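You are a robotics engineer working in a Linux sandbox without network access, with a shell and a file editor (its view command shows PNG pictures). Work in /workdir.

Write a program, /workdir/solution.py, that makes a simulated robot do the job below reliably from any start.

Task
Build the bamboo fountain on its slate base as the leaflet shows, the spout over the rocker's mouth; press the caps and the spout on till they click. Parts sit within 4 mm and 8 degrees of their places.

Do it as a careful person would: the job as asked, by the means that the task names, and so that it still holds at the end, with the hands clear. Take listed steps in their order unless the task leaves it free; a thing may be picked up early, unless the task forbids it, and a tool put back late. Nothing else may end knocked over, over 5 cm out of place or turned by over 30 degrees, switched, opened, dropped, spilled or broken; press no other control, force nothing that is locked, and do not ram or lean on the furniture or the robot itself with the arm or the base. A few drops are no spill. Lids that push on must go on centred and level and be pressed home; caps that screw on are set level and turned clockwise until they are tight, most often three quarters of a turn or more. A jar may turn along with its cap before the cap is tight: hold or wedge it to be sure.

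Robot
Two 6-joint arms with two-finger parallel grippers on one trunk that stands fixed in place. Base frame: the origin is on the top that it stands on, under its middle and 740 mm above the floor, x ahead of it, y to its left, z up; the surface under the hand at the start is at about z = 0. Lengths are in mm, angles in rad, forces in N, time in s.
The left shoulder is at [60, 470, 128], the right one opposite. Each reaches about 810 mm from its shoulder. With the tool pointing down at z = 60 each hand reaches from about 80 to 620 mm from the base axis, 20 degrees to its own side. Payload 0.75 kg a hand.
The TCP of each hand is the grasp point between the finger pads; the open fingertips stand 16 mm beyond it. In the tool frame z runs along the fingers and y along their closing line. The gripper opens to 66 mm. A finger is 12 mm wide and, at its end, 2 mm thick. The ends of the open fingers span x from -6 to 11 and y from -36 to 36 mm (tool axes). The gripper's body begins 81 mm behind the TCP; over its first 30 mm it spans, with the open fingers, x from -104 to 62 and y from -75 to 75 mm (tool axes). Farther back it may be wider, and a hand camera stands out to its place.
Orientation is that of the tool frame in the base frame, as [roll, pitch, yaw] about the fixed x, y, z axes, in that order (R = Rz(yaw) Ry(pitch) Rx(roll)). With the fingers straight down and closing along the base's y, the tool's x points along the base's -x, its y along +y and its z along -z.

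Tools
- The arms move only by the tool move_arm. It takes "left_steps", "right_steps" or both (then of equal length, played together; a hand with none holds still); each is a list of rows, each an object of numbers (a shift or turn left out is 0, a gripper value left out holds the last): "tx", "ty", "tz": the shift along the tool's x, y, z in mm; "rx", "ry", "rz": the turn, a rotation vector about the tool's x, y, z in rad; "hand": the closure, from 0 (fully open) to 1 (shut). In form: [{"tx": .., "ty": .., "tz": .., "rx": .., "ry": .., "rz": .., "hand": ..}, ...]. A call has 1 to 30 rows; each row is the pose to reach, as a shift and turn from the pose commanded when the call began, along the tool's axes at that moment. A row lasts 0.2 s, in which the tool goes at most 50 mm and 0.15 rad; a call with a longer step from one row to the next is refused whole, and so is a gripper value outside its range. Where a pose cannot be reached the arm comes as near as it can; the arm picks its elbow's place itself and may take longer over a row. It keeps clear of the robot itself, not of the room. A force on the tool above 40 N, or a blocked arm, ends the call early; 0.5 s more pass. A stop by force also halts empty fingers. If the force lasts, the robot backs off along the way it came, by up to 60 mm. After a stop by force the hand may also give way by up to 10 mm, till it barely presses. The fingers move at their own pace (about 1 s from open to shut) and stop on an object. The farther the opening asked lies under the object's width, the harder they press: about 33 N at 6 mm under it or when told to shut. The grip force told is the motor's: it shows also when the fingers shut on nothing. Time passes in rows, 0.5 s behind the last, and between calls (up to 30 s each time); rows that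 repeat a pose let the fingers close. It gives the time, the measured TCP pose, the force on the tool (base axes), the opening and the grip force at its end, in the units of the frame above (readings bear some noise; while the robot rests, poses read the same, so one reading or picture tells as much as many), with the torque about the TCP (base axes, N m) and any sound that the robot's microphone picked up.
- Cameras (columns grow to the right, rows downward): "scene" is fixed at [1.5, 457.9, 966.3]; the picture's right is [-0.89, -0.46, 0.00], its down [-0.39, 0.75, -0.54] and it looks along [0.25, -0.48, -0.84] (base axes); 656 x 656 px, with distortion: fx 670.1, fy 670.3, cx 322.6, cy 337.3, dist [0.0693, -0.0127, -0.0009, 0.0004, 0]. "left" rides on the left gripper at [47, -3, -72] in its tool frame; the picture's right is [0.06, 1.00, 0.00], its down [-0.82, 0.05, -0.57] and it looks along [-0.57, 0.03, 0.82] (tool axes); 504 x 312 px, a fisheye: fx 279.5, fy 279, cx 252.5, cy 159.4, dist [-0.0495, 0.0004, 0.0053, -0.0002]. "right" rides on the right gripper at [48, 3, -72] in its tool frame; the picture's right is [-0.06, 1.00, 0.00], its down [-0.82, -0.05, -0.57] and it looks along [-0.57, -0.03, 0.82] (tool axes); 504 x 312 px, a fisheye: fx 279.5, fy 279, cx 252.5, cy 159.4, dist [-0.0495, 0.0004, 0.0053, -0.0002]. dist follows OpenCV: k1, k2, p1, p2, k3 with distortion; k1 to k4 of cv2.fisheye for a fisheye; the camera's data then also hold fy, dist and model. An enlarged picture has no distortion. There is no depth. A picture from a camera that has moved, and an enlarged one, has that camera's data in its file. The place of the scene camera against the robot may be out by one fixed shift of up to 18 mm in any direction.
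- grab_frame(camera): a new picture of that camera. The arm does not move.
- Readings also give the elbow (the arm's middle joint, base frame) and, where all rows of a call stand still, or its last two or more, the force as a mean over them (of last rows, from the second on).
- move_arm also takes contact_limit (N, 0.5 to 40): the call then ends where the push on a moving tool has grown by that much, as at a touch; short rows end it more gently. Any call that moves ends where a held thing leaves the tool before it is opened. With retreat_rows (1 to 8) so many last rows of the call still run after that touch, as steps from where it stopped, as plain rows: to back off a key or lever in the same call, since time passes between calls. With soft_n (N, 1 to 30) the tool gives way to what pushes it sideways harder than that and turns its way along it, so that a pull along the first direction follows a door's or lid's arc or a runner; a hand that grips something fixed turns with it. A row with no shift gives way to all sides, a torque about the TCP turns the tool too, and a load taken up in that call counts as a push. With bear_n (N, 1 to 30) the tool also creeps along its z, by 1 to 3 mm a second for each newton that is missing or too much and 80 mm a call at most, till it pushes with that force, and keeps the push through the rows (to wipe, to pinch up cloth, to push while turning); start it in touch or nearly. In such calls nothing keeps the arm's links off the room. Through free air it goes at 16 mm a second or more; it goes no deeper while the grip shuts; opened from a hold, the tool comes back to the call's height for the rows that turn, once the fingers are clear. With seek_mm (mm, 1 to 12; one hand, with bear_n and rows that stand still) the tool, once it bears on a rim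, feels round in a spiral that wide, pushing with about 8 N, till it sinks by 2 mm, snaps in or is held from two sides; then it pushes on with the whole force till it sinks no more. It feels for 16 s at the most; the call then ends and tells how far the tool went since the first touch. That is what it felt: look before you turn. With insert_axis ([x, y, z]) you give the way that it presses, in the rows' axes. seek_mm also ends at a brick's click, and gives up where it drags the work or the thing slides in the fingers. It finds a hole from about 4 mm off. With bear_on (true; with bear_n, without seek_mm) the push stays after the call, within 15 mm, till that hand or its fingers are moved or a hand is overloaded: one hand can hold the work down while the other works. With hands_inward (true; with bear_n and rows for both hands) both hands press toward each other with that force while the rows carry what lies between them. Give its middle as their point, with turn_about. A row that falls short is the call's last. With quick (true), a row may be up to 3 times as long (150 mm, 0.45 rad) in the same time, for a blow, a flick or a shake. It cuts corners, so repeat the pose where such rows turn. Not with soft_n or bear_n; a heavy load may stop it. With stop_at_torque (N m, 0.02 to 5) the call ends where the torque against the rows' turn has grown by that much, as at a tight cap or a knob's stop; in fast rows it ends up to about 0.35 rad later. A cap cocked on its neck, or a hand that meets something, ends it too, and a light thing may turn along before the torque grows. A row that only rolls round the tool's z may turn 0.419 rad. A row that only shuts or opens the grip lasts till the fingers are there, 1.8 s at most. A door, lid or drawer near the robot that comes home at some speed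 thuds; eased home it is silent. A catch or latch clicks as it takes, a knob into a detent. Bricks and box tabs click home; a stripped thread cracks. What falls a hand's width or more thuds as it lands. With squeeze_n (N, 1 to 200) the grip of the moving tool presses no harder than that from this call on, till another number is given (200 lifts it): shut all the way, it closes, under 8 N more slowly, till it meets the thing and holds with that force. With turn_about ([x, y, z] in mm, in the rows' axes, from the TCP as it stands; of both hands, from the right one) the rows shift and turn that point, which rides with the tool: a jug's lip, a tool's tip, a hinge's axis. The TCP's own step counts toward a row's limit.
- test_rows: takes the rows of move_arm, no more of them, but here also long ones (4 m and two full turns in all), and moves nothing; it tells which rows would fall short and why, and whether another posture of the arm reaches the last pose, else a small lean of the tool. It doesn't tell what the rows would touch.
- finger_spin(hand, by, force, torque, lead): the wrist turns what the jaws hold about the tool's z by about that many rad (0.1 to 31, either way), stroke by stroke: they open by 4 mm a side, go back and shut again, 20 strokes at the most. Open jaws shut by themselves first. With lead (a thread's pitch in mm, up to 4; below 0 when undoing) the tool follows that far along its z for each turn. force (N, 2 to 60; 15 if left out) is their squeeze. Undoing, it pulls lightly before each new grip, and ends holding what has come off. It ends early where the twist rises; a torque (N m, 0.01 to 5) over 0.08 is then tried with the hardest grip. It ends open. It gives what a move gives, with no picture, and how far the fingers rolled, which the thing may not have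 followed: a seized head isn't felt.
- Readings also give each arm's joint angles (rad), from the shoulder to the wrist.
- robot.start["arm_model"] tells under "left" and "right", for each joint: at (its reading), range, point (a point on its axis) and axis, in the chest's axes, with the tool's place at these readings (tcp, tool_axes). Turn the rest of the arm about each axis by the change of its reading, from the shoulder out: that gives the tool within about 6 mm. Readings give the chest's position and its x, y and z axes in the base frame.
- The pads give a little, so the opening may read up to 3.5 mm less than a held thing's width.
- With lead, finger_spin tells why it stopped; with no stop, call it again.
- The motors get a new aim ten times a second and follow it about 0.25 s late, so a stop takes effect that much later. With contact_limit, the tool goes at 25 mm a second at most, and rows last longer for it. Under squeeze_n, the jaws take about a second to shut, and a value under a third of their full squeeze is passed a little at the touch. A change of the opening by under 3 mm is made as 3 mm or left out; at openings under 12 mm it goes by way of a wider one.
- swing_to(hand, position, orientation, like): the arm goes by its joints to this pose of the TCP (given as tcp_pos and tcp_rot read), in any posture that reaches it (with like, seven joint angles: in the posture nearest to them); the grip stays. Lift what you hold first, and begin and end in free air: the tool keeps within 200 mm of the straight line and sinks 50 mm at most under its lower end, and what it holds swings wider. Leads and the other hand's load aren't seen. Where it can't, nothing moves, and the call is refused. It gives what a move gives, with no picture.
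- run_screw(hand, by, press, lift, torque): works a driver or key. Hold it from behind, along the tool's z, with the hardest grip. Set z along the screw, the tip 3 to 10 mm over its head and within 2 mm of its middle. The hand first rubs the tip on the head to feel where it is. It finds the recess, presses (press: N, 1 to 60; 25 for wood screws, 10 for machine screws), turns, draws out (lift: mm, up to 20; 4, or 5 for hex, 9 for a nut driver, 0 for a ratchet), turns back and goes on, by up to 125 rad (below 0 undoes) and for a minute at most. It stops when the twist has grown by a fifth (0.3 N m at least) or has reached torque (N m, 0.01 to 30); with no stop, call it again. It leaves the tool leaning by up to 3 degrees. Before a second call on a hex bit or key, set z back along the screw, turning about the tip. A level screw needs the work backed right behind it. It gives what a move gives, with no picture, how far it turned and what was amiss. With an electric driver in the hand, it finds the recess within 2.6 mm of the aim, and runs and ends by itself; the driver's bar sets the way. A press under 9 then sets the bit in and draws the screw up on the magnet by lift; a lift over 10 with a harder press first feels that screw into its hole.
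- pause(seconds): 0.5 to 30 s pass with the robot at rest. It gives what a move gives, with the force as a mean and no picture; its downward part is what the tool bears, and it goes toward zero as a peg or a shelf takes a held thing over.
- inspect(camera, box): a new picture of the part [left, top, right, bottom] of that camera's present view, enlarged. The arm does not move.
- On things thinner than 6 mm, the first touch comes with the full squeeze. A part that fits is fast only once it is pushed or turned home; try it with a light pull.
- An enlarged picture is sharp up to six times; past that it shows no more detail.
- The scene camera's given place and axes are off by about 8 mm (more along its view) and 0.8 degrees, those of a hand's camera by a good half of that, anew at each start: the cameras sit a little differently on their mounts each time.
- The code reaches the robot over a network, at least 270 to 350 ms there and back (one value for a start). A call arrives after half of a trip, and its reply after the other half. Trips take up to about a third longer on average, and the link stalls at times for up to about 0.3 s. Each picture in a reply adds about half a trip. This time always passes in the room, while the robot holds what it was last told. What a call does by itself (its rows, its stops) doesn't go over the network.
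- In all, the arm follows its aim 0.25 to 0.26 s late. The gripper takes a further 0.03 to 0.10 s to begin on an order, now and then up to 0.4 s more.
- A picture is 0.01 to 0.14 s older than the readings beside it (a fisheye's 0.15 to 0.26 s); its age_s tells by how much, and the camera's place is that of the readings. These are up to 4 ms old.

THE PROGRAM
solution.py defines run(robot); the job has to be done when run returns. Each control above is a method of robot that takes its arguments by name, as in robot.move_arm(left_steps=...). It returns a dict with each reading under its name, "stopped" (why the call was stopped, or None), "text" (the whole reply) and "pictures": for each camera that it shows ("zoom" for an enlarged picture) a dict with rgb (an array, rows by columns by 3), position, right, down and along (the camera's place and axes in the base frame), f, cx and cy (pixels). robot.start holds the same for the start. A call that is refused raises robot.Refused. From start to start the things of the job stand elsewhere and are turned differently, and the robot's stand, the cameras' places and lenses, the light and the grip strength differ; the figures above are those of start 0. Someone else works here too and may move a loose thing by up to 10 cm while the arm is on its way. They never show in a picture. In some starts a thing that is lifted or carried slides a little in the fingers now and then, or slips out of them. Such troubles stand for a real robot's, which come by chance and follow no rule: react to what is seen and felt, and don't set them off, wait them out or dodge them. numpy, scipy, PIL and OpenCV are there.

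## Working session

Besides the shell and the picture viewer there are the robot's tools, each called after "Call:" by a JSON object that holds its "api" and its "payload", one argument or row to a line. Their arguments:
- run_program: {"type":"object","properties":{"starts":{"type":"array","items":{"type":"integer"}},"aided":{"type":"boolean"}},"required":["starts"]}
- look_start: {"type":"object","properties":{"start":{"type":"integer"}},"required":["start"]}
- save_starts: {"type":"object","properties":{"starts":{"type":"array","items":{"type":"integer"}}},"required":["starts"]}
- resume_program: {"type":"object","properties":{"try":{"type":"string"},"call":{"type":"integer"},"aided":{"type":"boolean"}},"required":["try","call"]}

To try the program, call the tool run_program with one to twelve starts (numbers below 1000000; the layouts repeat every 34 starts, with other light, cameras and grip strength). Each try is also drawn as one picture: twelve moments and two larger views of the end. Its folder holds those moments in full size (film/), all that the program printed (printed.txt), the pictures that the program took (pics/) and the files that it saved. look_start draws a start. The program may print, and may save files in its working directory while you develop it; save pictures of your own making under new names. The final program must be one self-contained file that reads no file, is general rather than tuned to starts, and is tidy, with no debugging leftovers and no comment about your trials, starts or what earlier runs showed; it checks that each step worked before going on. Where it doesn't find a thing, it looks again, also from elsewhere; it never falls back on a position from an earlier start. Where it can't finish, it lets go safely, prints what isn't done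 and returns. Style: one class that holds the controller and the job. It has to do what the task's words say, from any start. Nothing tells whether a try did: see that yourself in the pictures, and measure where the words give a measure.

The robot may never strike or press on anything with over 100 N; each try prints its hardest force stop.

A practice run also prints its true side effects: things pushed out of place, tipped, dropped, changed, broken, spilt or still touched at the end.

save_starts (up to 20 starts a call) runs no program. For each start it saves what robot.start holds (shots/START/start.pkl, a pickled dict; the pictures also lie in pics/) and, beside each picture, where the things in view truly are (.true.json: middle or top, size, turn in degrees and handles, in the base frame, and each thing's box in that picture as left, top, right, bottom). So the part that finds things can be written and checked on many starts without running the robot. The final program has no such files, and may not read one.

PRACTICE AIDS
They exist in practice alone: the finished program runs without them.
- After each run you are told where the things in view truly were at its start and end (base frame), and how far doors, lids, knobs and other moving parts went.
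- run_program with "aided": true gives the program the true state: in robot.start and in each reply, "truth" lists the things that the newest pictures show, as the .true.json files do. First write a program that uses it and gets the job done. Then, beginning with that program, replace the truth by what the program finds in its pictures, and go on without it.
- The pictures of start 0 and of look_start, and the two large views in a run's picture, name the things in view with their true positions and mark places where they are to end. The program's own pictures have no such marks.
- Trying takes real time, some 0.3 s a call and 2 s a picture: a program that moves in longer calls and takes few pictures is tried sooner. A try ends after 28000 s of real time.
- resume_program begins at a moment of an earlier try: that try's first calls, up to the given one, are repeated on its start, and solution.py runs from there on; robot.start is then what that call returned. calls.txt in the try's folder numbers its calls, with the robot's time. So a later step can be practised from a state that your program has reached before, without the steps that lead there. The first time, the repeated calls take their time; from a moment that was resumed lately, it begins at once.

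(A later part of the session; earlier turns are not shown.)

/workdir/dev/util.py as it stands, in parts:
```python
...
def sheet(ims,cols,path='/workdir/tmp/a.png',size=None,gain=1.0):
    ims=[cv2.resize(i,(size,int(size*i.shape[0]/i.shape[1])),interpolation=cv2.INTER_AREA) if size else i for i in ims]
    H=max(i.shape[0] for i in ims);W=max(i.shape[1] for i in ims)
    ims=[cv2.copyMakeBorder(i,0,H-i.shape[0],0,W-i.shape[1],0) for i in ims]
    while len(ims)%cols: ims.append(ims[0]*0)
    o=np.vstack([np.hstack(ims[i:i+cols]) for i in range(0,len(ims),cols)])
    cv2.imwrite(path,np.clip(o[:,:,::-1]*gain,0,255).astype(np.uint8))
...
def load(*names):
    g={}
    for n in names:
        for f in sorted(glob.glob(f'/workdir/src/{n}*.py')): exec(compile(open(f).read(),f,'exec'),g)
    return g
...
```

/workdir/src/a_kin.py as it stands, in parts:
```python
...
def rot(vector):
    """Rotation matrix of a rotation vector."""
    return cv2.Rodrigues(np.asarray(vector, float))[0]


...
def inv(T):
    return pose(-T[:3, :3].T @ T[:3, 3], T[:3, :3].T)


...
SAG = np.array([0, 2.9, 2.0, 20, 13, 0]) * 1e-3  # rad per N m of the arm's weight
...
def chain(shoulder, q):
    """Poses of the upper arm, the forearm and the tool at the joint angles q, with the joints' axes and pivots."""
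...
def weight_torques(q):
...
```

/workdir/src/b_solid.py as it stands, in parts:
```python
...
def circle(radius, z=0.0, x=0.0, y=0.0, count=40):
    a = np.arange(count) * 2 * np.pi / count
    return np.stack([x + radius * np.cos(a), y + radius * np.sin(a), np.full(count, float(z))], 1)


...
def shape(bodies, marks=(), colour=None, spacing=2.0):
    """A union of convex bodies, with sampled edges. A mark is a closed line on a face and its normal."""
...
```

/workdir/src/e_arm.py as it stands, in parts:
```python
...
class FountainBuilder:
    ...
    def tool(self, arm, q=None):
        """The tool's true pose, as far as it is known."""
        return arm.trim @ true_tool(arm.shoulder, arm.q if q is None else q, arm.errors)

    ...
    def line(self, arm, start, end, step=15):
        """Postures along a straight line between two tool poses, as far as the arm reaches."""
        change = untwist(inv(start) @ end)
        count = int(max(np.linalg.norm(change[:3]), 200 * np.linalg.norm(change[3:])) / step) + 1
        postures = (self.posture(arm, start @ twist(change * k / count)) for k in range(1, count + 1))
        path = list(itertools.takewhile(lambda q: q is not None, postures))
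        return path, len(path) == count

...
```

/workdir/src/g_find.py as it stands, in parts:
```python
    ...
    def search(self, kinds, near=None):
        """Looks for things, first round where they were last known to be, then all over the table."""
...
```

```bash
cd /workdir; cat > dev/mv.py <<'E'
from util import *
g=load('a_'); globals().update({k:v for k,v in g.items() if k[0]!='_'})
def moves(d):
    M=[]
    for l in open(d+'/moves.txt'):
        w=l.split(); v=np.array(w[5:],float)
        M.append(Bag(t=float(w[0]),side=w[1],who=w[2],n=int(w[3]),held=int(w[4]),c0=v[:6],q0=v[6:12],c=v[12:18],q=v[18:24],lead=v[24:36].reshape(2,6),qr=v[36:42],f=v[42:45],op=v[45]))
    return M
def plot(series,W=560,H=230,yr=None):
    im=np.full((H,W,3),255,np.uint8); xs=np.hstack([s[0] for s in series]); x0,x1=xs.min(),xs.max(); y0,y1=yr
    for y in np.arange(-100,100,10): cv2.line(im,(0,int((y1-y)/(y1-y0)*H)),(W,int((y1-y)/(y1-y0)*H)),(0,0,0) if y==0 else (210,210,210))
    for x,y,c in series:
        for a,b in zip(x,y): cv2.circle(im,(int((a-x0)/(x1-x0)*(W-1)),int(np.clip((y1-b)/(y1-y0),0,1)*(H-1))),1,c,-1)
    cv2.rectangle(im,(0,0),(W-1,H-1),(0,0,0)); return im
if __name__=='__main__':
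    cols=[]
    for d,side in (('012_start7','right'),('012_start3','left'),('012_start0','right')):
        M=[m for m in moves('/workdir/runs/'+d) if m.side==side and 'follow' in m.who and 'lower' not in m.who and 'press' not in m.who]
        t=np.arange(len(M)); r=1e3*np.array([m.c+SAG*weight_torques(m.q)-m.q for m in M]); dq=np.array([m.q-m.q0 for m in M]); L=1e3*np.array([m.lead for m in M]); short=np.array([m.n<8 for m in M])
        cols.append([plot([(t,L[:,0,j],(170,200,255)),(t,L[:,1,j],(255,200,170)),(t[a:=short&(dq[:,j]>.001)],r[a,j],(220,0,0)),(t[a:=short&(dq[:,j]<-.001)],r[a,j],(0,0,220)),(t[~short],r[~short,j],(0,170,0))],yr=(-35,35)) for j in range(6)])
    sheet([c[j] for j in range(6) for c in cols],3)
E
cd dev; python mv.py; python - <<'E'
from mv import *
for m in moves('/workdir/runs/012_start7'):
    if 879<m.t<897: print(m.t,m.who,m.n,1e3*(m.c-m.c0).round(3),1e3*(m.q-m.q0).round(3),m.f,m.op)
E
```

```text
879.9 grip/take/bring 2 [0. 0. 0. 0. 0. 0.] [ 0.  0.  0.  3. -2.  2.] [ 0.3 -0.4  0.2] 54.9
882.2 follow/take/bring 7 [  0. -89. -59.   8. 132. -12.] [  0. -85. -40.   7. 126. -14.] [-0.3  0.1 -6.5] 54.9
886.9 follow/travel/put 19 [ -314.   814. -1323.  -114.   571.   486.] [ -312.   799. -1334.  -112.   569.   480.] [ 5.3 11.7  7.1] 54.9
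890.5 follow/slide/put 4 [ -4.  26. -24.  11.   6. -14.] [ -2.  14. -28.   6.  14.   0.] [-4.  -6.9  5.3] 54.9
891.9 follow/settle/align 3 [  5.  10.  31.  -0. -22.  13.] [ -3.  23.  30.   5. -25.   0.] [1.  0.3 2.6] 54.6
893.1 follow/settle/align 2 [ -3. -11. -10.   7.  -0. -15.] [ 0.  3. -7.  7.  6. -3.] [ -6.8 -10.9  -2.7] 54.6
894.4 follow/settle/align 2 [ 0.  3.  2.  0.  1. -0.] [ 0.  0. -4.  0.  3. -2.] [ -6.7 -14.   -1.4] 54.6
895.6 follow/settle/align 2 [ 0.  0.  6. -1. -6. 11.] [ 0.  0.  2.  2. -5.  0.] [-0.9 -2.7  1. ] 54.6
```

View /workdir/tmp/a.png

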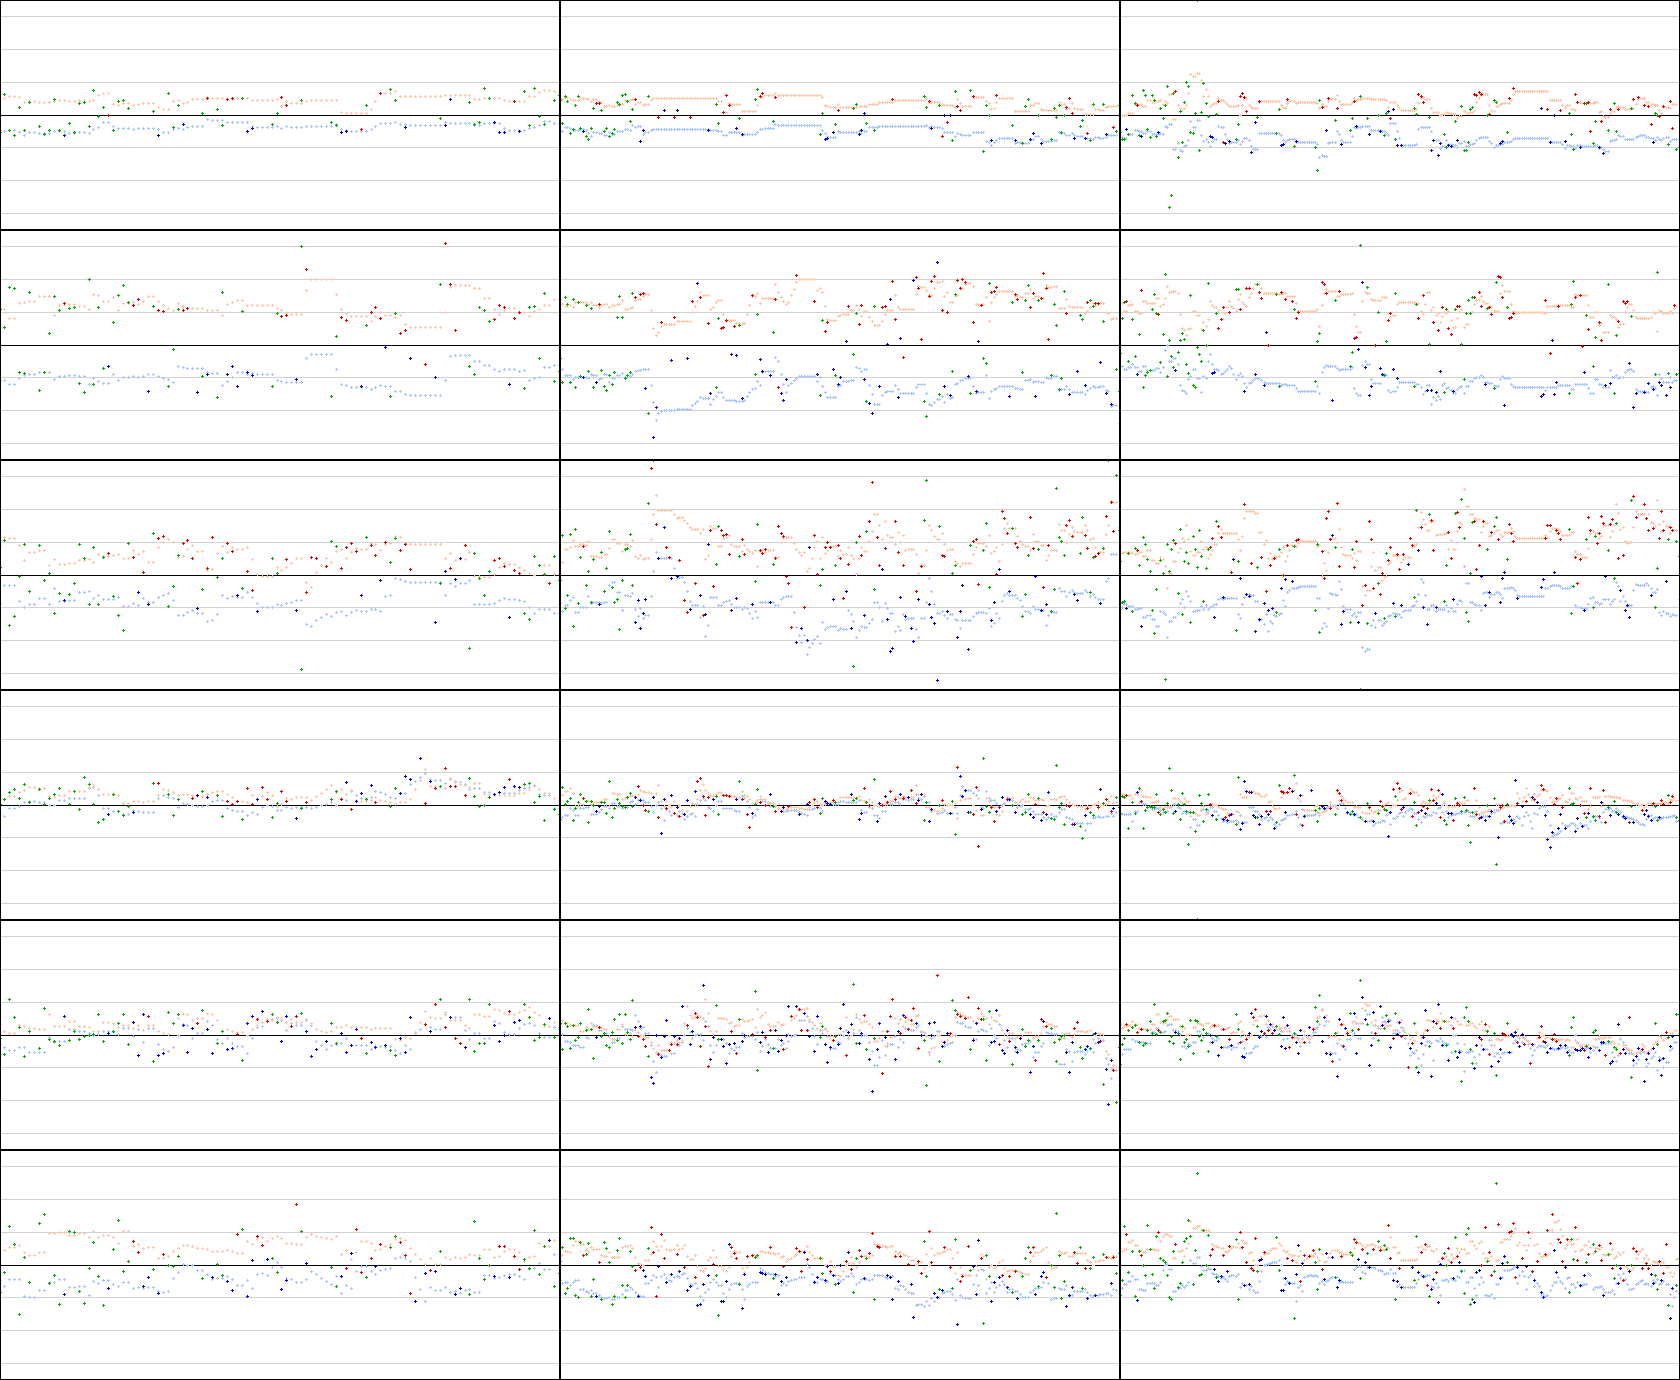

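```bash
cd /workdir/dev; cat > mv2.py <<'E'
from mv import *
def Jinv(q):
    f=chain(np.zeros(3),q); return np.linalg.inv(np.hstack([np.cross(f.axes,np.array([300,0,100])-f.pivots),f.axes]).T)
for d,side in (('012_start7','right'),('012_start3','left'),('012_start0','right'),('012_start2','left'),('012_start35','right')):
    M=[m for m in moves('/workdir/runs/'+d) if m.side==side and 'follow' in m.who and 'lower' not in m.who and 'press' not in m.who and 'follow/take' not in m.who]
    A=[];b=[];jj=[];ii=[]
    for i,m in enumerate(M):
        tau=weight_torques(m.q); r=m.c+SAG*tau-m.q; dq=m.q-m.q0; Ji=Jinv(m.c)
        h=np.sign(dq) if m.n<8 else np.sign(r-m.lead.mean(0))
        for j in range(6):
            if abs(dq[j])<.002 or (m.n>=8 and j>2): continue
            e=np.eye(6)[j]; A.append(np.r_[e,e*h[j],Ji[j]*[1,1,1,1e-3,1e-3,1e-3]*1e3,e*tau[j],e*h[j]*abs(tau[j]),e*np.sin(m.q[j]),e*np.cos(m.q[j]),Ji[j]*[1,1,1,1e-3,1e-3,1e-3]*1e3*i/len(M)]); b.append(r[j]*1e3); jj.append(j); ii.append(i)
    A=np.array(A);b=np.array(b);jj=np.array(jj)
    print(d,side,len(M))
    for n in (12,18,24,30,42,48):
        x=np.linalg.solve(A[:,:n].T@A[:,:n]+.1*np.eye(n),A[:,:n].T@b); e=b-A[:,:n]@x
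        print('  ',n,np.array([e[jj==j].std() for j in range(6)]).round(1),'ac',np.array([np.corrcoef(e[jj==j][1:],e[jj==j][:-1])[0,1] for j in range(6)]).round(1),x[n-6:].round(1))
E
python mv2.py
```

```text
012_start7 right 107
   12 [2.1 5.1 5.3 3.1 4.  4.7] ac [0.2 0.1 0.2 0.2 0.1 0.2] [ 4.  10.8  6.6 -0.5  1.1  3.8]
   18 [2.  4.7 5.1 2.9 4.1 4.4] ac [0.1 0.1 0.2 0.  0.1 0.1] [0.3 0.2 0.5 0.8 2.  0.6]
   24 [2.  4.6 5.  2.9 4.1 4.4] ac [0.1 0.  0.2 0.  0.2 0.1] [ 0.   0.5  2.4  1.7  2.1 -5.1]
   30 [2.  4.1 5.  2.6 4.1 4.3] ac [ 0.1 -0.   0.2 -0.   0.1  0.1] [ 0.   1.2  2.3 12.2  2.  -3.9]
   42 [2.  4.  5.  2.6 4.1 4.1] ac [ 0.2 -0.   0.2 -0.1  0.1  0.1] [-0.7 -7.5  1.5  0.3  0.3  1.4]
   48 [1.9 3.9 4.8 2.5 4.2 4. ] ac [ 0.1 -0.1  0.1 -0.1  0.2  0.1] [ 0.5  0.7  0.4 -2.8  3.1  2.9]
012_start3 left 205
   12 [2.4 6.4 8.6 3.5 5.7 4.3] ac [0.2 0.2 0.4 0.2 0.2 0.1] [ 4.3 11.1  8.6  0.2  1.2  3.6]
   18 [2.4 6.3 8.5 3.5 5.6 4.3] ac [0.2 0.2 0.4 0.2 0.2 0.1] [-0.5 -0.3 -0.2 -1.4 -0.2 -0.2]
   24 [2.4 6.3 8.5 3.5 5.4 4.4] ac [0.2 0.2 0.4 0.2 0.2 0.2] [ 0.   0.3 -2.3  3.4  5.1 -0.5]
   30 [2.4 6.2 8.5 3.5 5.4 4.4] ac [0.2 0.1 0.4 0.2 0.2 0.2] [ 0.   0.6 -1.2  2.4 -1.4  2.1]
   42 [2.4 6.2 8.5 3.5 5.4 4.3] ac [0.1 0.1 0.4 0.2 0.2 0.1] [ 1.9  2.7  1.8  0.6  7.2 -0.7]
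   48 [2.3 6.1 8.2 3.5 5.3 4.4] ac [-0.   0.1  0.4  0.2  0.2  0.2] [-0.9 -1.6 -2.5 -5.1 -0.7  0.2]
012_start0 right 247
   12 [5.5 6.  7.  3.6 4.7 4.5] ac [0.2 0.1 0.4 0.2 0.2 0.1] [5.6 9.8 9.  1.9 0.8 3.8]
   18 [4.1 6.  6.5 3.9 4.7 5.1] ac [0.2 0.1 0.3 0.3 0.2 0.3] [ 0.2 -0.5  1.2 -2.8 -1.  -1.2]
   24 [4.1 5.9 6.5 3.8 4.7 5. ] ac [0.2 0.1 0.3 0.2 0.2 0.3] [ 0.   0.3 -0.8 -3.1  0.6  0.7]
   30 [4.1 5.3 6.5 3.8 4.7 5. ] ac [0.2 0.1 0.3 0.2 0.2 0.3] [ 0.   1.1  0.   1.9 -4.4  2.7]
   42 [3.8 5.3 6.3 3.5 4.6 4.7] ac [0.3 0.1 0.3 0.1 0.2 0.2] [ 0.5 -4.1 -4.3  4.  -7.1 -1.1]
   48 [3.7 5.3 6.  3.5 4.2 4.3] ac [0.2 0.1 0.2 0.1 0.1 0.1] [ 0.6 -0.8 -2.4  2.  -0.8  0.6]
012_start2 left 191
   12 [2.5 6.1 6.  3.8 4.7 4.7] ac [0.1 0.3 0.4 0.2 0.4 0.1] [5.6 9.1 6.3 0.5 0.1 4.3]
   18 [2.6 5.8 5.7 3.7 4.4 4.3] ac [ 0.1  0.2  0.3  0.2  0.3 -0. ] [-0.9 -0.4 -0.   0.6  1.8  0.5]
   24 [2.6 5.7 5.6 3.6 4.4 4.2] ac [0.1 0.2 0.3 0.2 0.3 0. ] [ 0.   0.5 -0.8 -4.3  3.  -5.4]
   30 [2.6 5.3 5.6 3.6 4.4 4.2] ac [0.1 0.1 0.3 0.2 0.4 0. ] [ 0.   0.8 -0.5  3.3 -4.4 -3.9]
   42 [2.5 5.3 5.6 3.5 4.3 4. ] ac [ 0.1  0.1  0.3  0.1  0.4 -0.1] [ 1.1  2.6 -0.8  2.   2.9 -1.1]
   48 [2.3 5.2 5.5 3.5 4.3 3.9] ac [ 0.   0.   0.3  0.1  0.3 -0.2] [-1.7 -0.5  0.7 -1.3 -1.   2. ]
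012_start35 right 96
   12 [2.4 6.  8.3 3.9 6.4 3.9] ac [0.2 0.1 0.3 0.2 0.3 0.2] [ 4.2 12.3  4.6  1.   0.9  4.2]
   18 [2.4 5.6 7.9 3.9 5.6 4.1] ac [0.2 0.2 0.3 0.2 0.3 0.4] [-0.4 -0.  -1.5 -0.1  1.6 -0.5]
   24 [2.3 5.4 7.2 3.8 5.2 4.4] ac [0.2 0.1 0.2 0.1 0.3 0.4] [ 0.   0.7 -7.6  4.8 10.   2.2]
   30 [2.4 4.1 7.2 3.8 5.2 4.3] ac [0.2 0.1 0.2 0.1 0.3 0.4] [ 0.   1.4  1.2  4.3 -4.8  2.2]
   42 [2.2 4.1 6.8 3.8 4.9 3.9] ac [0.2 0.1 0.2 0.1 0.3 0.3] [ 4.  -2.7 -7.8 -3.8  0.9  4. ]
   48 [2.2 3.9 6.2 3.8 4.5 3.6] ac [0.2 0.1 0.1 0.  0.3 0.1] [-0.7 -0.6 -1.5  1.7  0.1 -1.1]
```

```bash
cd /workdir/dev; cat > mv3.py <<'E'
from mv import *
R=[]
for d in glob.glob('/workdir/runs/012_*'):
  if '19' in d: continue
  for side in ('left','right'):
    M=[m for m in moves(d) if m.side==side]
    for i,m in enumerate(M):
        m.i=i; m.r=1e3*(m.c+SAG*weight_torques(m.q)-m.q); m.dq=1e3*(m.q-m.q0); m.h=np.sign(m.dq) if m.n<8 else np.sign(m.r-1e3*m.lead.mean(0)); m.ok=(abs(m.dq)>2)
    M=[m for m in M if 'follow' in m.who and 'lower' not in m.who and 'press' not in m.who]
    for j in range(6):
        S=[m for m in M if m.ok[j] and m.n<8]; x=np.linalg.lstsq([[1,m.h[j]] for m in S],[m.r[j] for m in S],rcond=None)[0]
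        for m in M: m.r[j]-=x[0]+x[1]*m.h[j]
    R.append(M)
A=[m for M in R for m in M]
def J(q):
    f=chain(np.zeros(3),q); return np.hstack([np.cross(f.axes,f.tool[:3,3]-f.pivots)/1e3,f.axes]).T
for name,S in (('small',[m for m in A if m.n<=2]),('mid',[m for m in A if 2<m.n<8]),('long',[m for m in A if m.n>=8])):
    for lo,hi in ((0,.8),(.8,1.4),(1.4,3)):
        T=[m for m in S if lo<m.q[2]<hi]
        print(name,lo,len(T),np.array([1.48*np.median([abs(m.r[j]) for m in T if m.ok[j]]) for j in range(6)]).round(1))
T=[m for m in A if m.ok[1:3].all() and m.n<8]
print(np.corrcoef(np.clip(np.array([m.r for m in T]),-20,20).T).round(2))
C=np.array([np.kron(np.eye(2),rot(-m.q[0]*Z))@J(m.q)@m.r for m in T]); print('cart',1.48*np.median(abs(C),0),C.std(0))
for j in (0,1,2,4):
    P=np.array([(a.r[j],b.r[j],b.dq[j],b.t-a.t,b.n) for M in R for a,b in zip(M,M[1:]) if a.ok[j] and b.ok[j] and b.i==a.i+1])
    print(j,[(lo,round(np.corrcoef(P[k:=(abs(P[:,2])>lo)&(abs(P[:,2])<hi),0],P[k,1])[0,1],2).item(),round(np.mean(P[k,1]*np.sign(P[k,2])),1).item()) for lo,hi in((0,5),(5,10),(10,20),(20,50),(50,200),(200,9e3))],
      [(lo,round(np.corrcoef(P[k:=(P[:,3]>lo)&(P[:,3]<hi)&(P[:,4]<4),0],P[k,1])[0,1],2).item()) for lo,hi in ((0,1.8),(1.8,30))])
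E
python mv3.py
```

```text
small 0 197 [ 2.9  7.9 10.4  2.7  5.6  3.5]
small 0.8 489 [2.3 5.6 6.6 2.6 4.6 3.3]
small 1.4 299 [3.6 4.2 4.5 3.4 3.8 4.8]
mid 0 60 [ 1.8  9.2 11.6  3.1  7.6  3.2]
mid 0.8 254 [2.  4.1 5.4 2.5 4.1 3.6]
mid 1.4 325 [2.4 4.7 4.2 3.4 4.4 5.1]
long 0 106 [1.8 8.2 8.5 2.4 5.  4.5]
long 0.8 352 [2.1 5.  5.9 2.6 3.6 4.6]
long 1.4 395 [2.7 4.7 5.8 2.9 3.7 4.6]
[[ 1.    0.03  0.01 -0.2   0.01  0.3 ]
 [ 0.03  1.   -0.56  0.04  0.44  0.03]
 [ 0.01 -0.56  1.   -0.   -0.79 -0.02]
 [-0.2   0.04 -0.    1.    0.02 -0.57]
 [ 0.01  0.44 -0.79  0.02  1.    0.  ]
 [ 0.3   0.03 -0.02 -0.57  0.    1.  ]]
cart [0.77  1.051 1.67  2.78  4.595 3.69 ] [0.863 1.364 2.396 2.668 5.422 4.042]
0 [(0, 0.18, -0.0), (5, 0.3, 0.3), (10, 0.05, 0.6), (20, 0.21, 0.4), (50, 0.26, 0.7), (200, 0.15, 0.5)] [(0, 0.2), (1.8, 0.13)]
1 [(0, 0.06, -1.6), (5, 0.5, 1.3), (10, 0.56, 0.6), (20, 0.21, -0.2), (50, 0.45, 0.0), (200, 0.09, 0.4)] [(0, 0.19), (1.8, 0.3)]
2 [(0, 0.33, -1.6), (5, 0.46, 0.8), (10, 0.27, -0.1), (20, 0.37, -0.5), (50, 0.22, 1.3), (200, 0.23, 1.8)] [(0, 0.38), (1.8, 0.11)]
4 [(0, 0.63, -0.0), (5, 0.34, -0.4), (10, 0.13, -0.4), (20, 0.27, -0.4), (50, 0.21, 0.9), (200, 0.12, 0.9)] [(0, 0.32), (1.8, 0.25)]
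```

```bash
cd /workdir/dev; python - <<'E'
from mv import *
F=[];L=[];S=[]
for d in glob.glob('/workdir/runs/012_*'):
    M=moves(d)
    for a,b,c in zip(M,M[1:],M[2:]):
        if 'lower' in a.who and 'lower' in b.who and 'lower' in c.who: F.append(a.f[2])
        elif 'lower' in a.who and 'lower' not in b.who: L.append(a.f[2])
        if 'slide/put' in a.who or 'slide/take' in a.who: S.append(a.f[2])
for x in F,L,S: print(len(x),np.percentile(x,[1,10,50,90,97,99,100]))
E
cd ..; grep -B2 "RESULT cap \[  2.002" runs/012_start2/log.txt | cut -c1-170;  grep -B2 "RESULT spout" runs/012_start15/log.txt | cut -c1-170; grep -A1 "load" runs/012_start*/log.txt | grep " grip " | python -c "
import sys,re,numpy as np
for l in sys.stdin:
    v=np.array(re.findall(r'-?\d+\.\d*',l.split('grip')[1]),float)
    if abs(v[:3]).max()>3.5 or abs(v[3:6]).max()>6 or v[-1]<.75: print(l[9:18],l.split('[')[1][:6],v[:6].round(1),v[-1])
"
```

```text
628 [-2.073  0.6    2.8    4.1    6.     7.073 10.7  ]
168 [-2.431  1.81   7.1   13.1   14.798 15.198 15.9  ]
466 [-5.775 -4.     2.1    3.6    4.2    4.535  7.8  ]
[1231.8 c  77]   v097 locate cap 0.00/0 0.67/86 0.76/120 0.97/92 strain 3.61
[1231.8 c  77]     moved [ 0.568 -0.979 -2.174] [10.709 -6.971  5.487] trim [-0.383  0.299  0.347] fill [0.    0.458 0.911] match 0.7
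[1231.8 c  77] RESULT cap [  2.002 -33.168 101.041] [2.153 0.234] False
[1498.4 c 103]   v113 locate spout 0.00/0 0.97/223 0.93/165 0.00/0 strain 2.99
[1498.4 c 103]     moved [ 0.021 -4.982  1.013] [ 4.747  0.315 -2.128] trim [-1.201 -0.487 -0.17 ] fill [0.    0.949 0.968] match 0.94
[1498.4 c 103] RESULT spout [-353.448  118.434    2.553] [321.788   0.085] False
--
[1554.2 c 105]   v118 locate spout 0.89/189 1.00/157 0.81/220 1.00/345 strain 4.06
[1554.2 c 105]     moved [1.054 0.51  0.727] [-0.203  1.827 -1.912] trim [ 0.079 -0.585  0.42 ] fill [0.987 0.988 0.981] match 0.88
[1554.2 c 105] RESULT spout [-67.041  57.121 134.536] [2.619 0.046] False
--
[1575.4 c 106]   v120 locate spout 0.98/107 0.99/156 0.94/188 1.00/340 strain 2.76
[1575.4 c 106]     moved [-0.907 -0.308 -0.951] [-0.811 -0.71  -0.516] trim [-0.35   0.263  0.474] fill [0.982 0.971 0.982] match 0.95
[1575.4 c 106] RESULT spout [-66.248  56.48  133.836] [1.841 0.05 ] True
start15/l 1059.4 [  1.1  -0.5  -0.3  59.6  -1.7 -14.5] 0.89
start15/l 1190.2 [ 3.2 -0.5 11.4 -1.4 -4.8 -9.9] 0.66
start15/l 1201.5 [-1.9  1.4  4.7  2.4  5.1 -6.6] 0.81
start15/l 1207.9 [ 0.4  0.3  0.4  0.1  0.1 10. ] 0.79
start15/l 1219.3 [ -0.2   1.6   0.2  -0.8   0.4 -47.6] 0.96
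start15/l 1407.1 [ -0.3  -0.    1.8  -1.5 -12.6   0.2] 0.68
start2/lo 1117.0 [-0.2  0.1 -0.1  0.8 -6.4  0.5] 0.93
start2/lo 1212.7 [-0.6 -0.1  2.4 -0.3 -7.3 -0.3] 0.93
start3/lo 1292.7 [ -0.   -0.2   1.2   0.  -11.2   0. ] 0.79
start3/lo 1306.6 [-0.5  0.2 -0.9  0.3 10.8 -0. ] 0.9
start35/l 1215.0 [-0.6  0.2  0.1  0.3 -8.8 -0.1] 0.81
start35/l 1300.2 [-0.4  0.1  0.  -3.2  7.4  0.4] 0.84
start35/l 1543.0 [-0.3  0.6 -0.9  1.8  6.2 -0.4] 0.95
start35/l 1590.3 [-1.  -0.1  0.2  2.5 -2.   0.6] 0.74
start35/l 1596.3 [ 0.3  0.  -0.1  0.2  0.9  0. ] 0.71
start35/l 1600.5 [-0.2  0.1 -1.1  0.6 10.8  0.1] 0.91
start7/lo  895.6 [  1.4   0.3  -0.6   2.2 -26.6   0.1] 0.94
start7/lo 1281.8 [-1.   0.1 -3.9 -6.4 -0.3 -2.1] 0.95
```

```bash
cd /workdir; cat > dev/at.py <<'E'
from util import *
import re
# at.py run size start:time ...
ims=[]
for a in sys.argv[3:]:
    s,t=a.split(':'); d=f'/workdir/runs/{sys.argv[1]}_start{s}'
    V=[(abs(float(m[1])-float(t)),m[2]) for l in open(d+'/log.txt') if (m:=re.match(r'\[ *([\d.]+) c.*?\] +(v\d+)',l))]
    im=cv2.imread(glob.glob(f'{d}/{min(V)[1]}_*')[0])[:,:,::-1]
    if im.shape[1]>1100: im=np.hstack([cv2.resize(im[:,:656],(504,504),interpolation=cv2.INTER_AREA),im[:504,656:]])
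    ims.append(cv2.copyMakeBorder(im,0,0,0,1512-im.shape[1],0))
sheet(ims,1,size=int(sys.argv[2]) or None,gain=1.3)
E
python dev/at.py 012 0 2:1231.8 15:1190.2 15:1407.1 3:1292.7; grep -A22 "1190.2" runs/012_start15/log.txt | head -16 | cut -c2-9,16-200
```

```text
1190.2 c  v087 load post 0.67/6 0.65/117 0.68/186 0.97/404 strain 3.64
1190.2 c    grip [ 3.172 -0.544 11.387] [-1.395 -4.769 -9.851] trim [-0.42  -0.649  0.456] [ 0.133 -0.027 -0.037] tip [  1.26   -3.219 -10.696] match 0.66
1201.5 c  v088 load post 0.00/0 0.81/123 0.84/193 1.00/342 strain 2.85
1201.5 c    grip [-1.925  1.354  4.742] [ 2.367  5.066 -6.577] trim [ 0.318  0.576 -1.703] [-0.016  0.094 -0.002] tip [-1.277  6.733 -5.77 ] match 0.81
1201.5 c    align [-1.125  6.62  -4.579] 8.75 [[-0.8, 0.2, -9.2], [-0.7, -0.1, -1.2], [-0.7, -0.1, -1.2], [-0.7, -0.1, -1.2], [-0.7, -0.1, -1.2], [-0.2, 0.1, -1.2]]
1207.9 c  v089 load post 1.00/8 0.85/127 0.76/199 0.97/381 strain 1.85
1207.9 c    grip [0.445 0.267 0.44 ] [0.149 0.14  9.981] trim [ 0.089 -0.336  0.052] [-0.152  0.233  0.023] tip [ 0.545 -0.082 -0.407] match 0.79
1207.9 c    align [ 0.424 -0.328  0.543] 9.81 [[1.1, -6.6, 4.6], [4.2, -0.2, 3.5], [0.9, 1.0, -0.9], [0.1, 0.2, -1.0]]
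1219.3 c  v090 load post 1.00/19 0.95/126 0.98/200 0.97/378 strain 6.08
1219.3 c    grip [-0.194  1.592  0.208] [ -0.803   0.368 -47.586] trim [0.644 0.19  0.234] [ 0.01  -0.113  0.069] tip [ 0.101 -0.275  0.046] match 0.96
1219.3 c    align [ 0.978 -1.099 -0.022] 47.58 [[-0.4, 0.3, -0.5], [-1.3, 0.1, -0.5], [0.2, -1.6, -0.5], [0.2, -0.8, -1.1], [0.4, 0.2, 3.6], [-0.8, 1.2, -2.6], [1.4, -0.6, 1.0]]
1228.6 c  v091 load post 0.00/0 0.92/127 0.96/201 0.94/384 strain 1.17
1228.6 c    grip [0.281 0.214 0.147] [-0.462 -0.153 -0.341] trim [-0.369 -0.685  0.008] [0.035 0.109 0.067] tip [ 0.009 -1.336 -0.156] match 0.93
1228.6 c    align [-0.103 -0.763  0.661] 0.61 [[-1.0, 1.1, 0.0], [0.9, -2.2, 1.3], [-1.3, 3.2, -1.4], [0.8, -1.9, 3.3], [0.1, -0.6, -0.8]]
1239.2 c    lower [(17.0, 0.2, -1.4, 17.1), (13.5, -0.0, -1.0, 13.6), (10.0, 0.9, -1.7, 12.1), (6.5, -0.4, -1.2, 6.0), (2.0, -0.7, -0.4, 2.3), (-1.5, -0.7, -0.4, -0.1), (-3.0, -0.8, -0.4, -0.1)
1246.0 c  v092 locate post 0.00/0 0.95/140 0.98/211 0.95/457 strain 1.17
```

View /workdir/tmp/a.png

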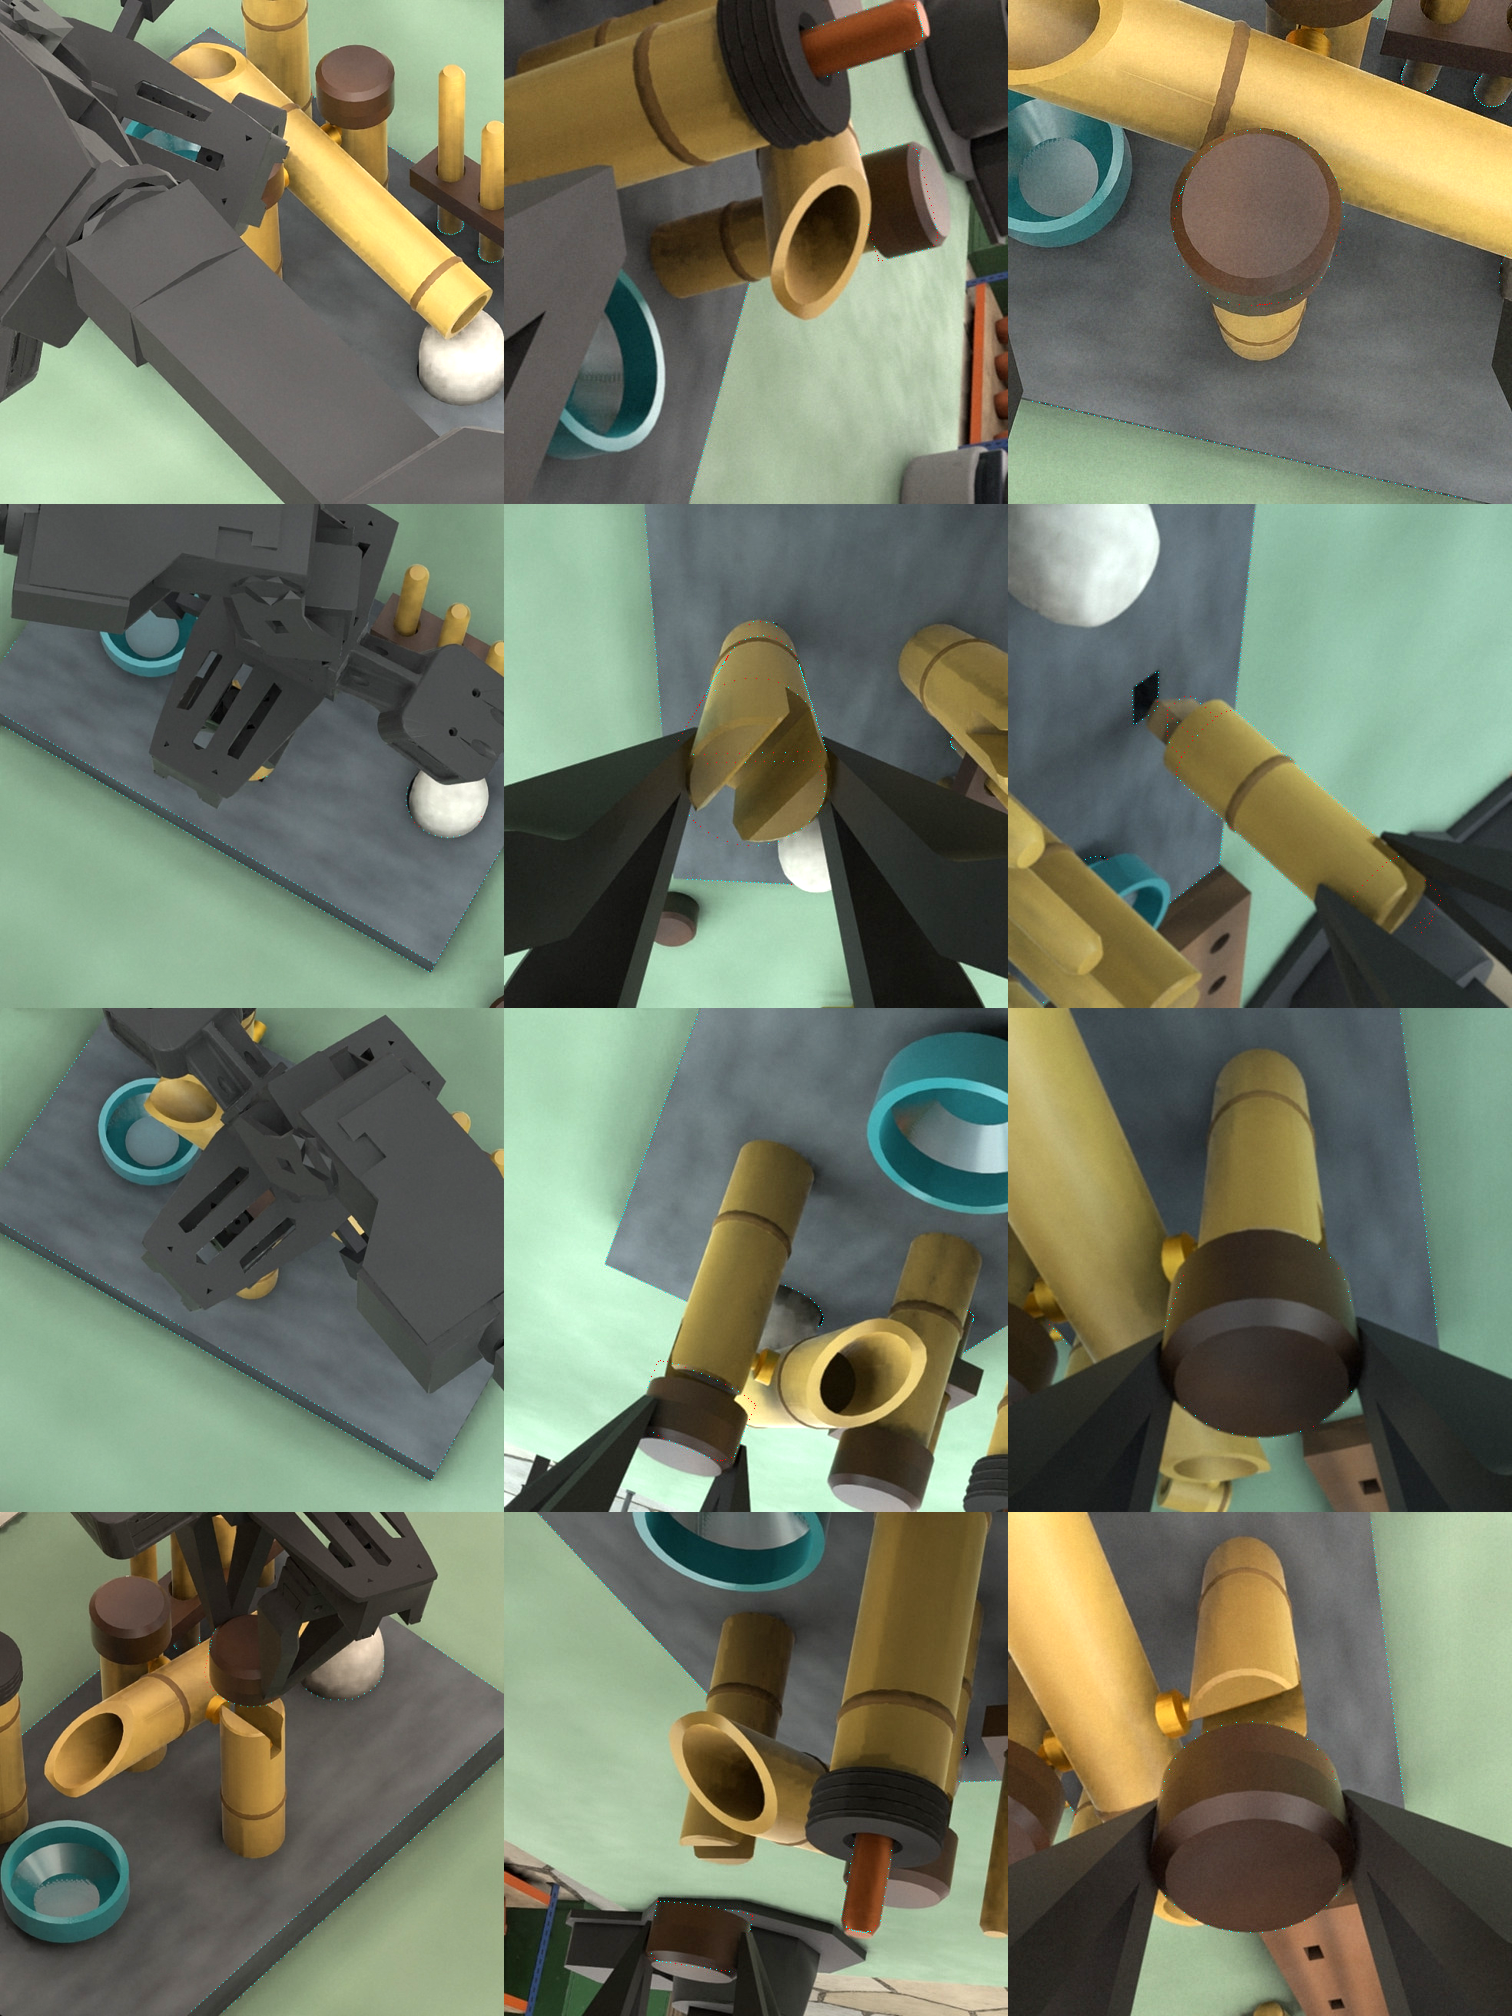

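```bash
cd /workdir; cat > dev/moved.py <<'E'
import json,glob,re,sys,numpy as np
for d in sorted(glob.glob(f'/workdir/runs/{sys.argv[1]}_*')):
    s=int(d.split('start')[1])%34; fs=glob.glob(f'/workdir/shots/{s}/**/*.true.json',recursive=True)
    if not fs: continue
    T=[t for f in fs for t in json.load(open(f))['things']]; D=[]
    for l in open(d+'/log.txt'):
        if 'PLAN' in l: break
        if m:=re.search(r'found ([a-z ]+) \[([^]]*)\]',l):
            p=np.array(m[2].split(),float); c=[p-t['centre'] for t in T if t['name'].endswith(m[1])]
            if c: D.append((m[1],min(c,key=np.linalg.norm)))
    med=np.median([x for _,x in D],0)
    print(d[-7:],len(D),med.round(),[(n,(x-med).round().tolist()) for n,x in D if np.linalg.norm(x-med)>6])
E
python dev/moved.py 012; grep -B3 -A4 "FIND AGAIN" runs/012_start7/log.txt | cut -c1-200; grep -h "test_rows" -A3 runs/00*/printed.txt | head; df -h /workdir | tail -1; du -sh runs/012_start0; grep "found post" runs/012_start{4,7,15}/log.txt | cut -c1-150
```

```text
_start0 15 [ 8. -6. -0.] []
start15 15 [-10.  -7.  -0.] []
start19 15 [ 18. -18.  -0.] [('rocker', [-6.0, -4.0, -1.0]), ('column', [-8.0, 1.0, 0.0]), ('bowl', [-8.0, -0.0, -0.0]), ('collar', [-10.0, 0.0, -1.0])]
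_start2 15 [-18.   3.   0.] []
_start3 15 [ 7. 10.  0.] []
start35 15 [  5. -17.  -0.] []
_start4 15 [  6. -11.  -0.] [('rocker', [-7.0, -4.0, 1.0])]
_start7 15 [ 4.  5. -0.] []
[ 958.8 c  67] PLAN post left [179.246 281.494  13.944] cost 4.64 pad [ 0.  0. 50.] z [ 0.004 -0.261 -0.965] [ 0.004 -0.261 -0.965] 46 46
[ 971.2 c  68]   v073 locate post 0.23/138 0.10/166 0.11/90 0.94/322 strain 3.89
[ 971.2 c  68]     moved [ 8.399 -0.608 -1.598] [  1.233  -9.759 -11.898] trim [-0.53  -0.871 -0.472] fill [0.545 0.171 0.44 ] match 0.15
[ 971.2 c  68] FIND AGAIN ['post'] [364.038 118.716  35.314]
[ 998.0 c  70]   findings 8
[ 998.0 c  70] found post [396.7 163.3  13.5] z [0.9  0.43 0.  ] fill 0.89 match 0.93 shown 2.32
[ 998.0 c  79] PLAN post left [226.409 -17.675  13.938] cost 1.45 pad [ 0.  0. 72.] z [-0.23  -0.111 -0.967] [ 0.23   0.111 -0.967] 46 46
[1017.5 c  80]   v075 locate post 0.96/218 0.98/184 0.93/72 0.94/305 strain 7.37
test_rows 0.30 None [] None None None None
{'stopped': None, 'text': 'right hand would fall short: row 1 (row 1: the arm is stretched; short by 438.0 mm and 0.0 rad; no clear posture reaches the last pose from here)', 'right hand would fall short': 'row 1 (row 1: the arm is stretched; short by 438.0 mm and 0.0 rad; no clear posture reaches the last pose from here)', 'pictures': {}}
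/dev/vda        252G  4.0G   78G   5% /
230M	runs/012_start0
runs/012_start4/log.txt:[ 294.4 c  35] found post [433.1 295.6  14.1] z [ 0.78 -0.63  0.  ] fill 0.94 match 0.95 shown 3.75
runs/012_start4/log.txt:[ 294.4 c  35] found post [489.2  -9.7  12.6] z [-0.76  0.65  0.01] fill 0.93 match 0.8 shown 2.94
runs/012_start7/log.txt:[ 309.0 c  37] found post [364.  118.7  35.3] z [ 0.01 -1.    0.  ] fill 0.95 match 0.99 shown 2.46
runs/012_start7/log.txt:[ 309.0 c  37] found post [503.9 165.8  13.2] z [-0.46  0.89  0.01] fill 0.95 match 0.97 shown 2.93
runs/012_start7/log.txt:[ 998.0 c  70] found post [396.7 163.3  13.5] z [0.9  0.43 0.  ] fill 0.89 match 0.93 shown 2.32
runs/012_start15/log.txt:[ 315.8 c  37] found post [ 93.9 173.1  13.9] z [-0.79 -0.61  0.02] fill 0.85 match 0.85 shown 2.98
runs/012_start15/log.txt:[ 315.8 c  37] found post [263.5 476.   51.1] z [ 0. -0.  1.] fill 0.84 match 0.82 shown 1.73
```

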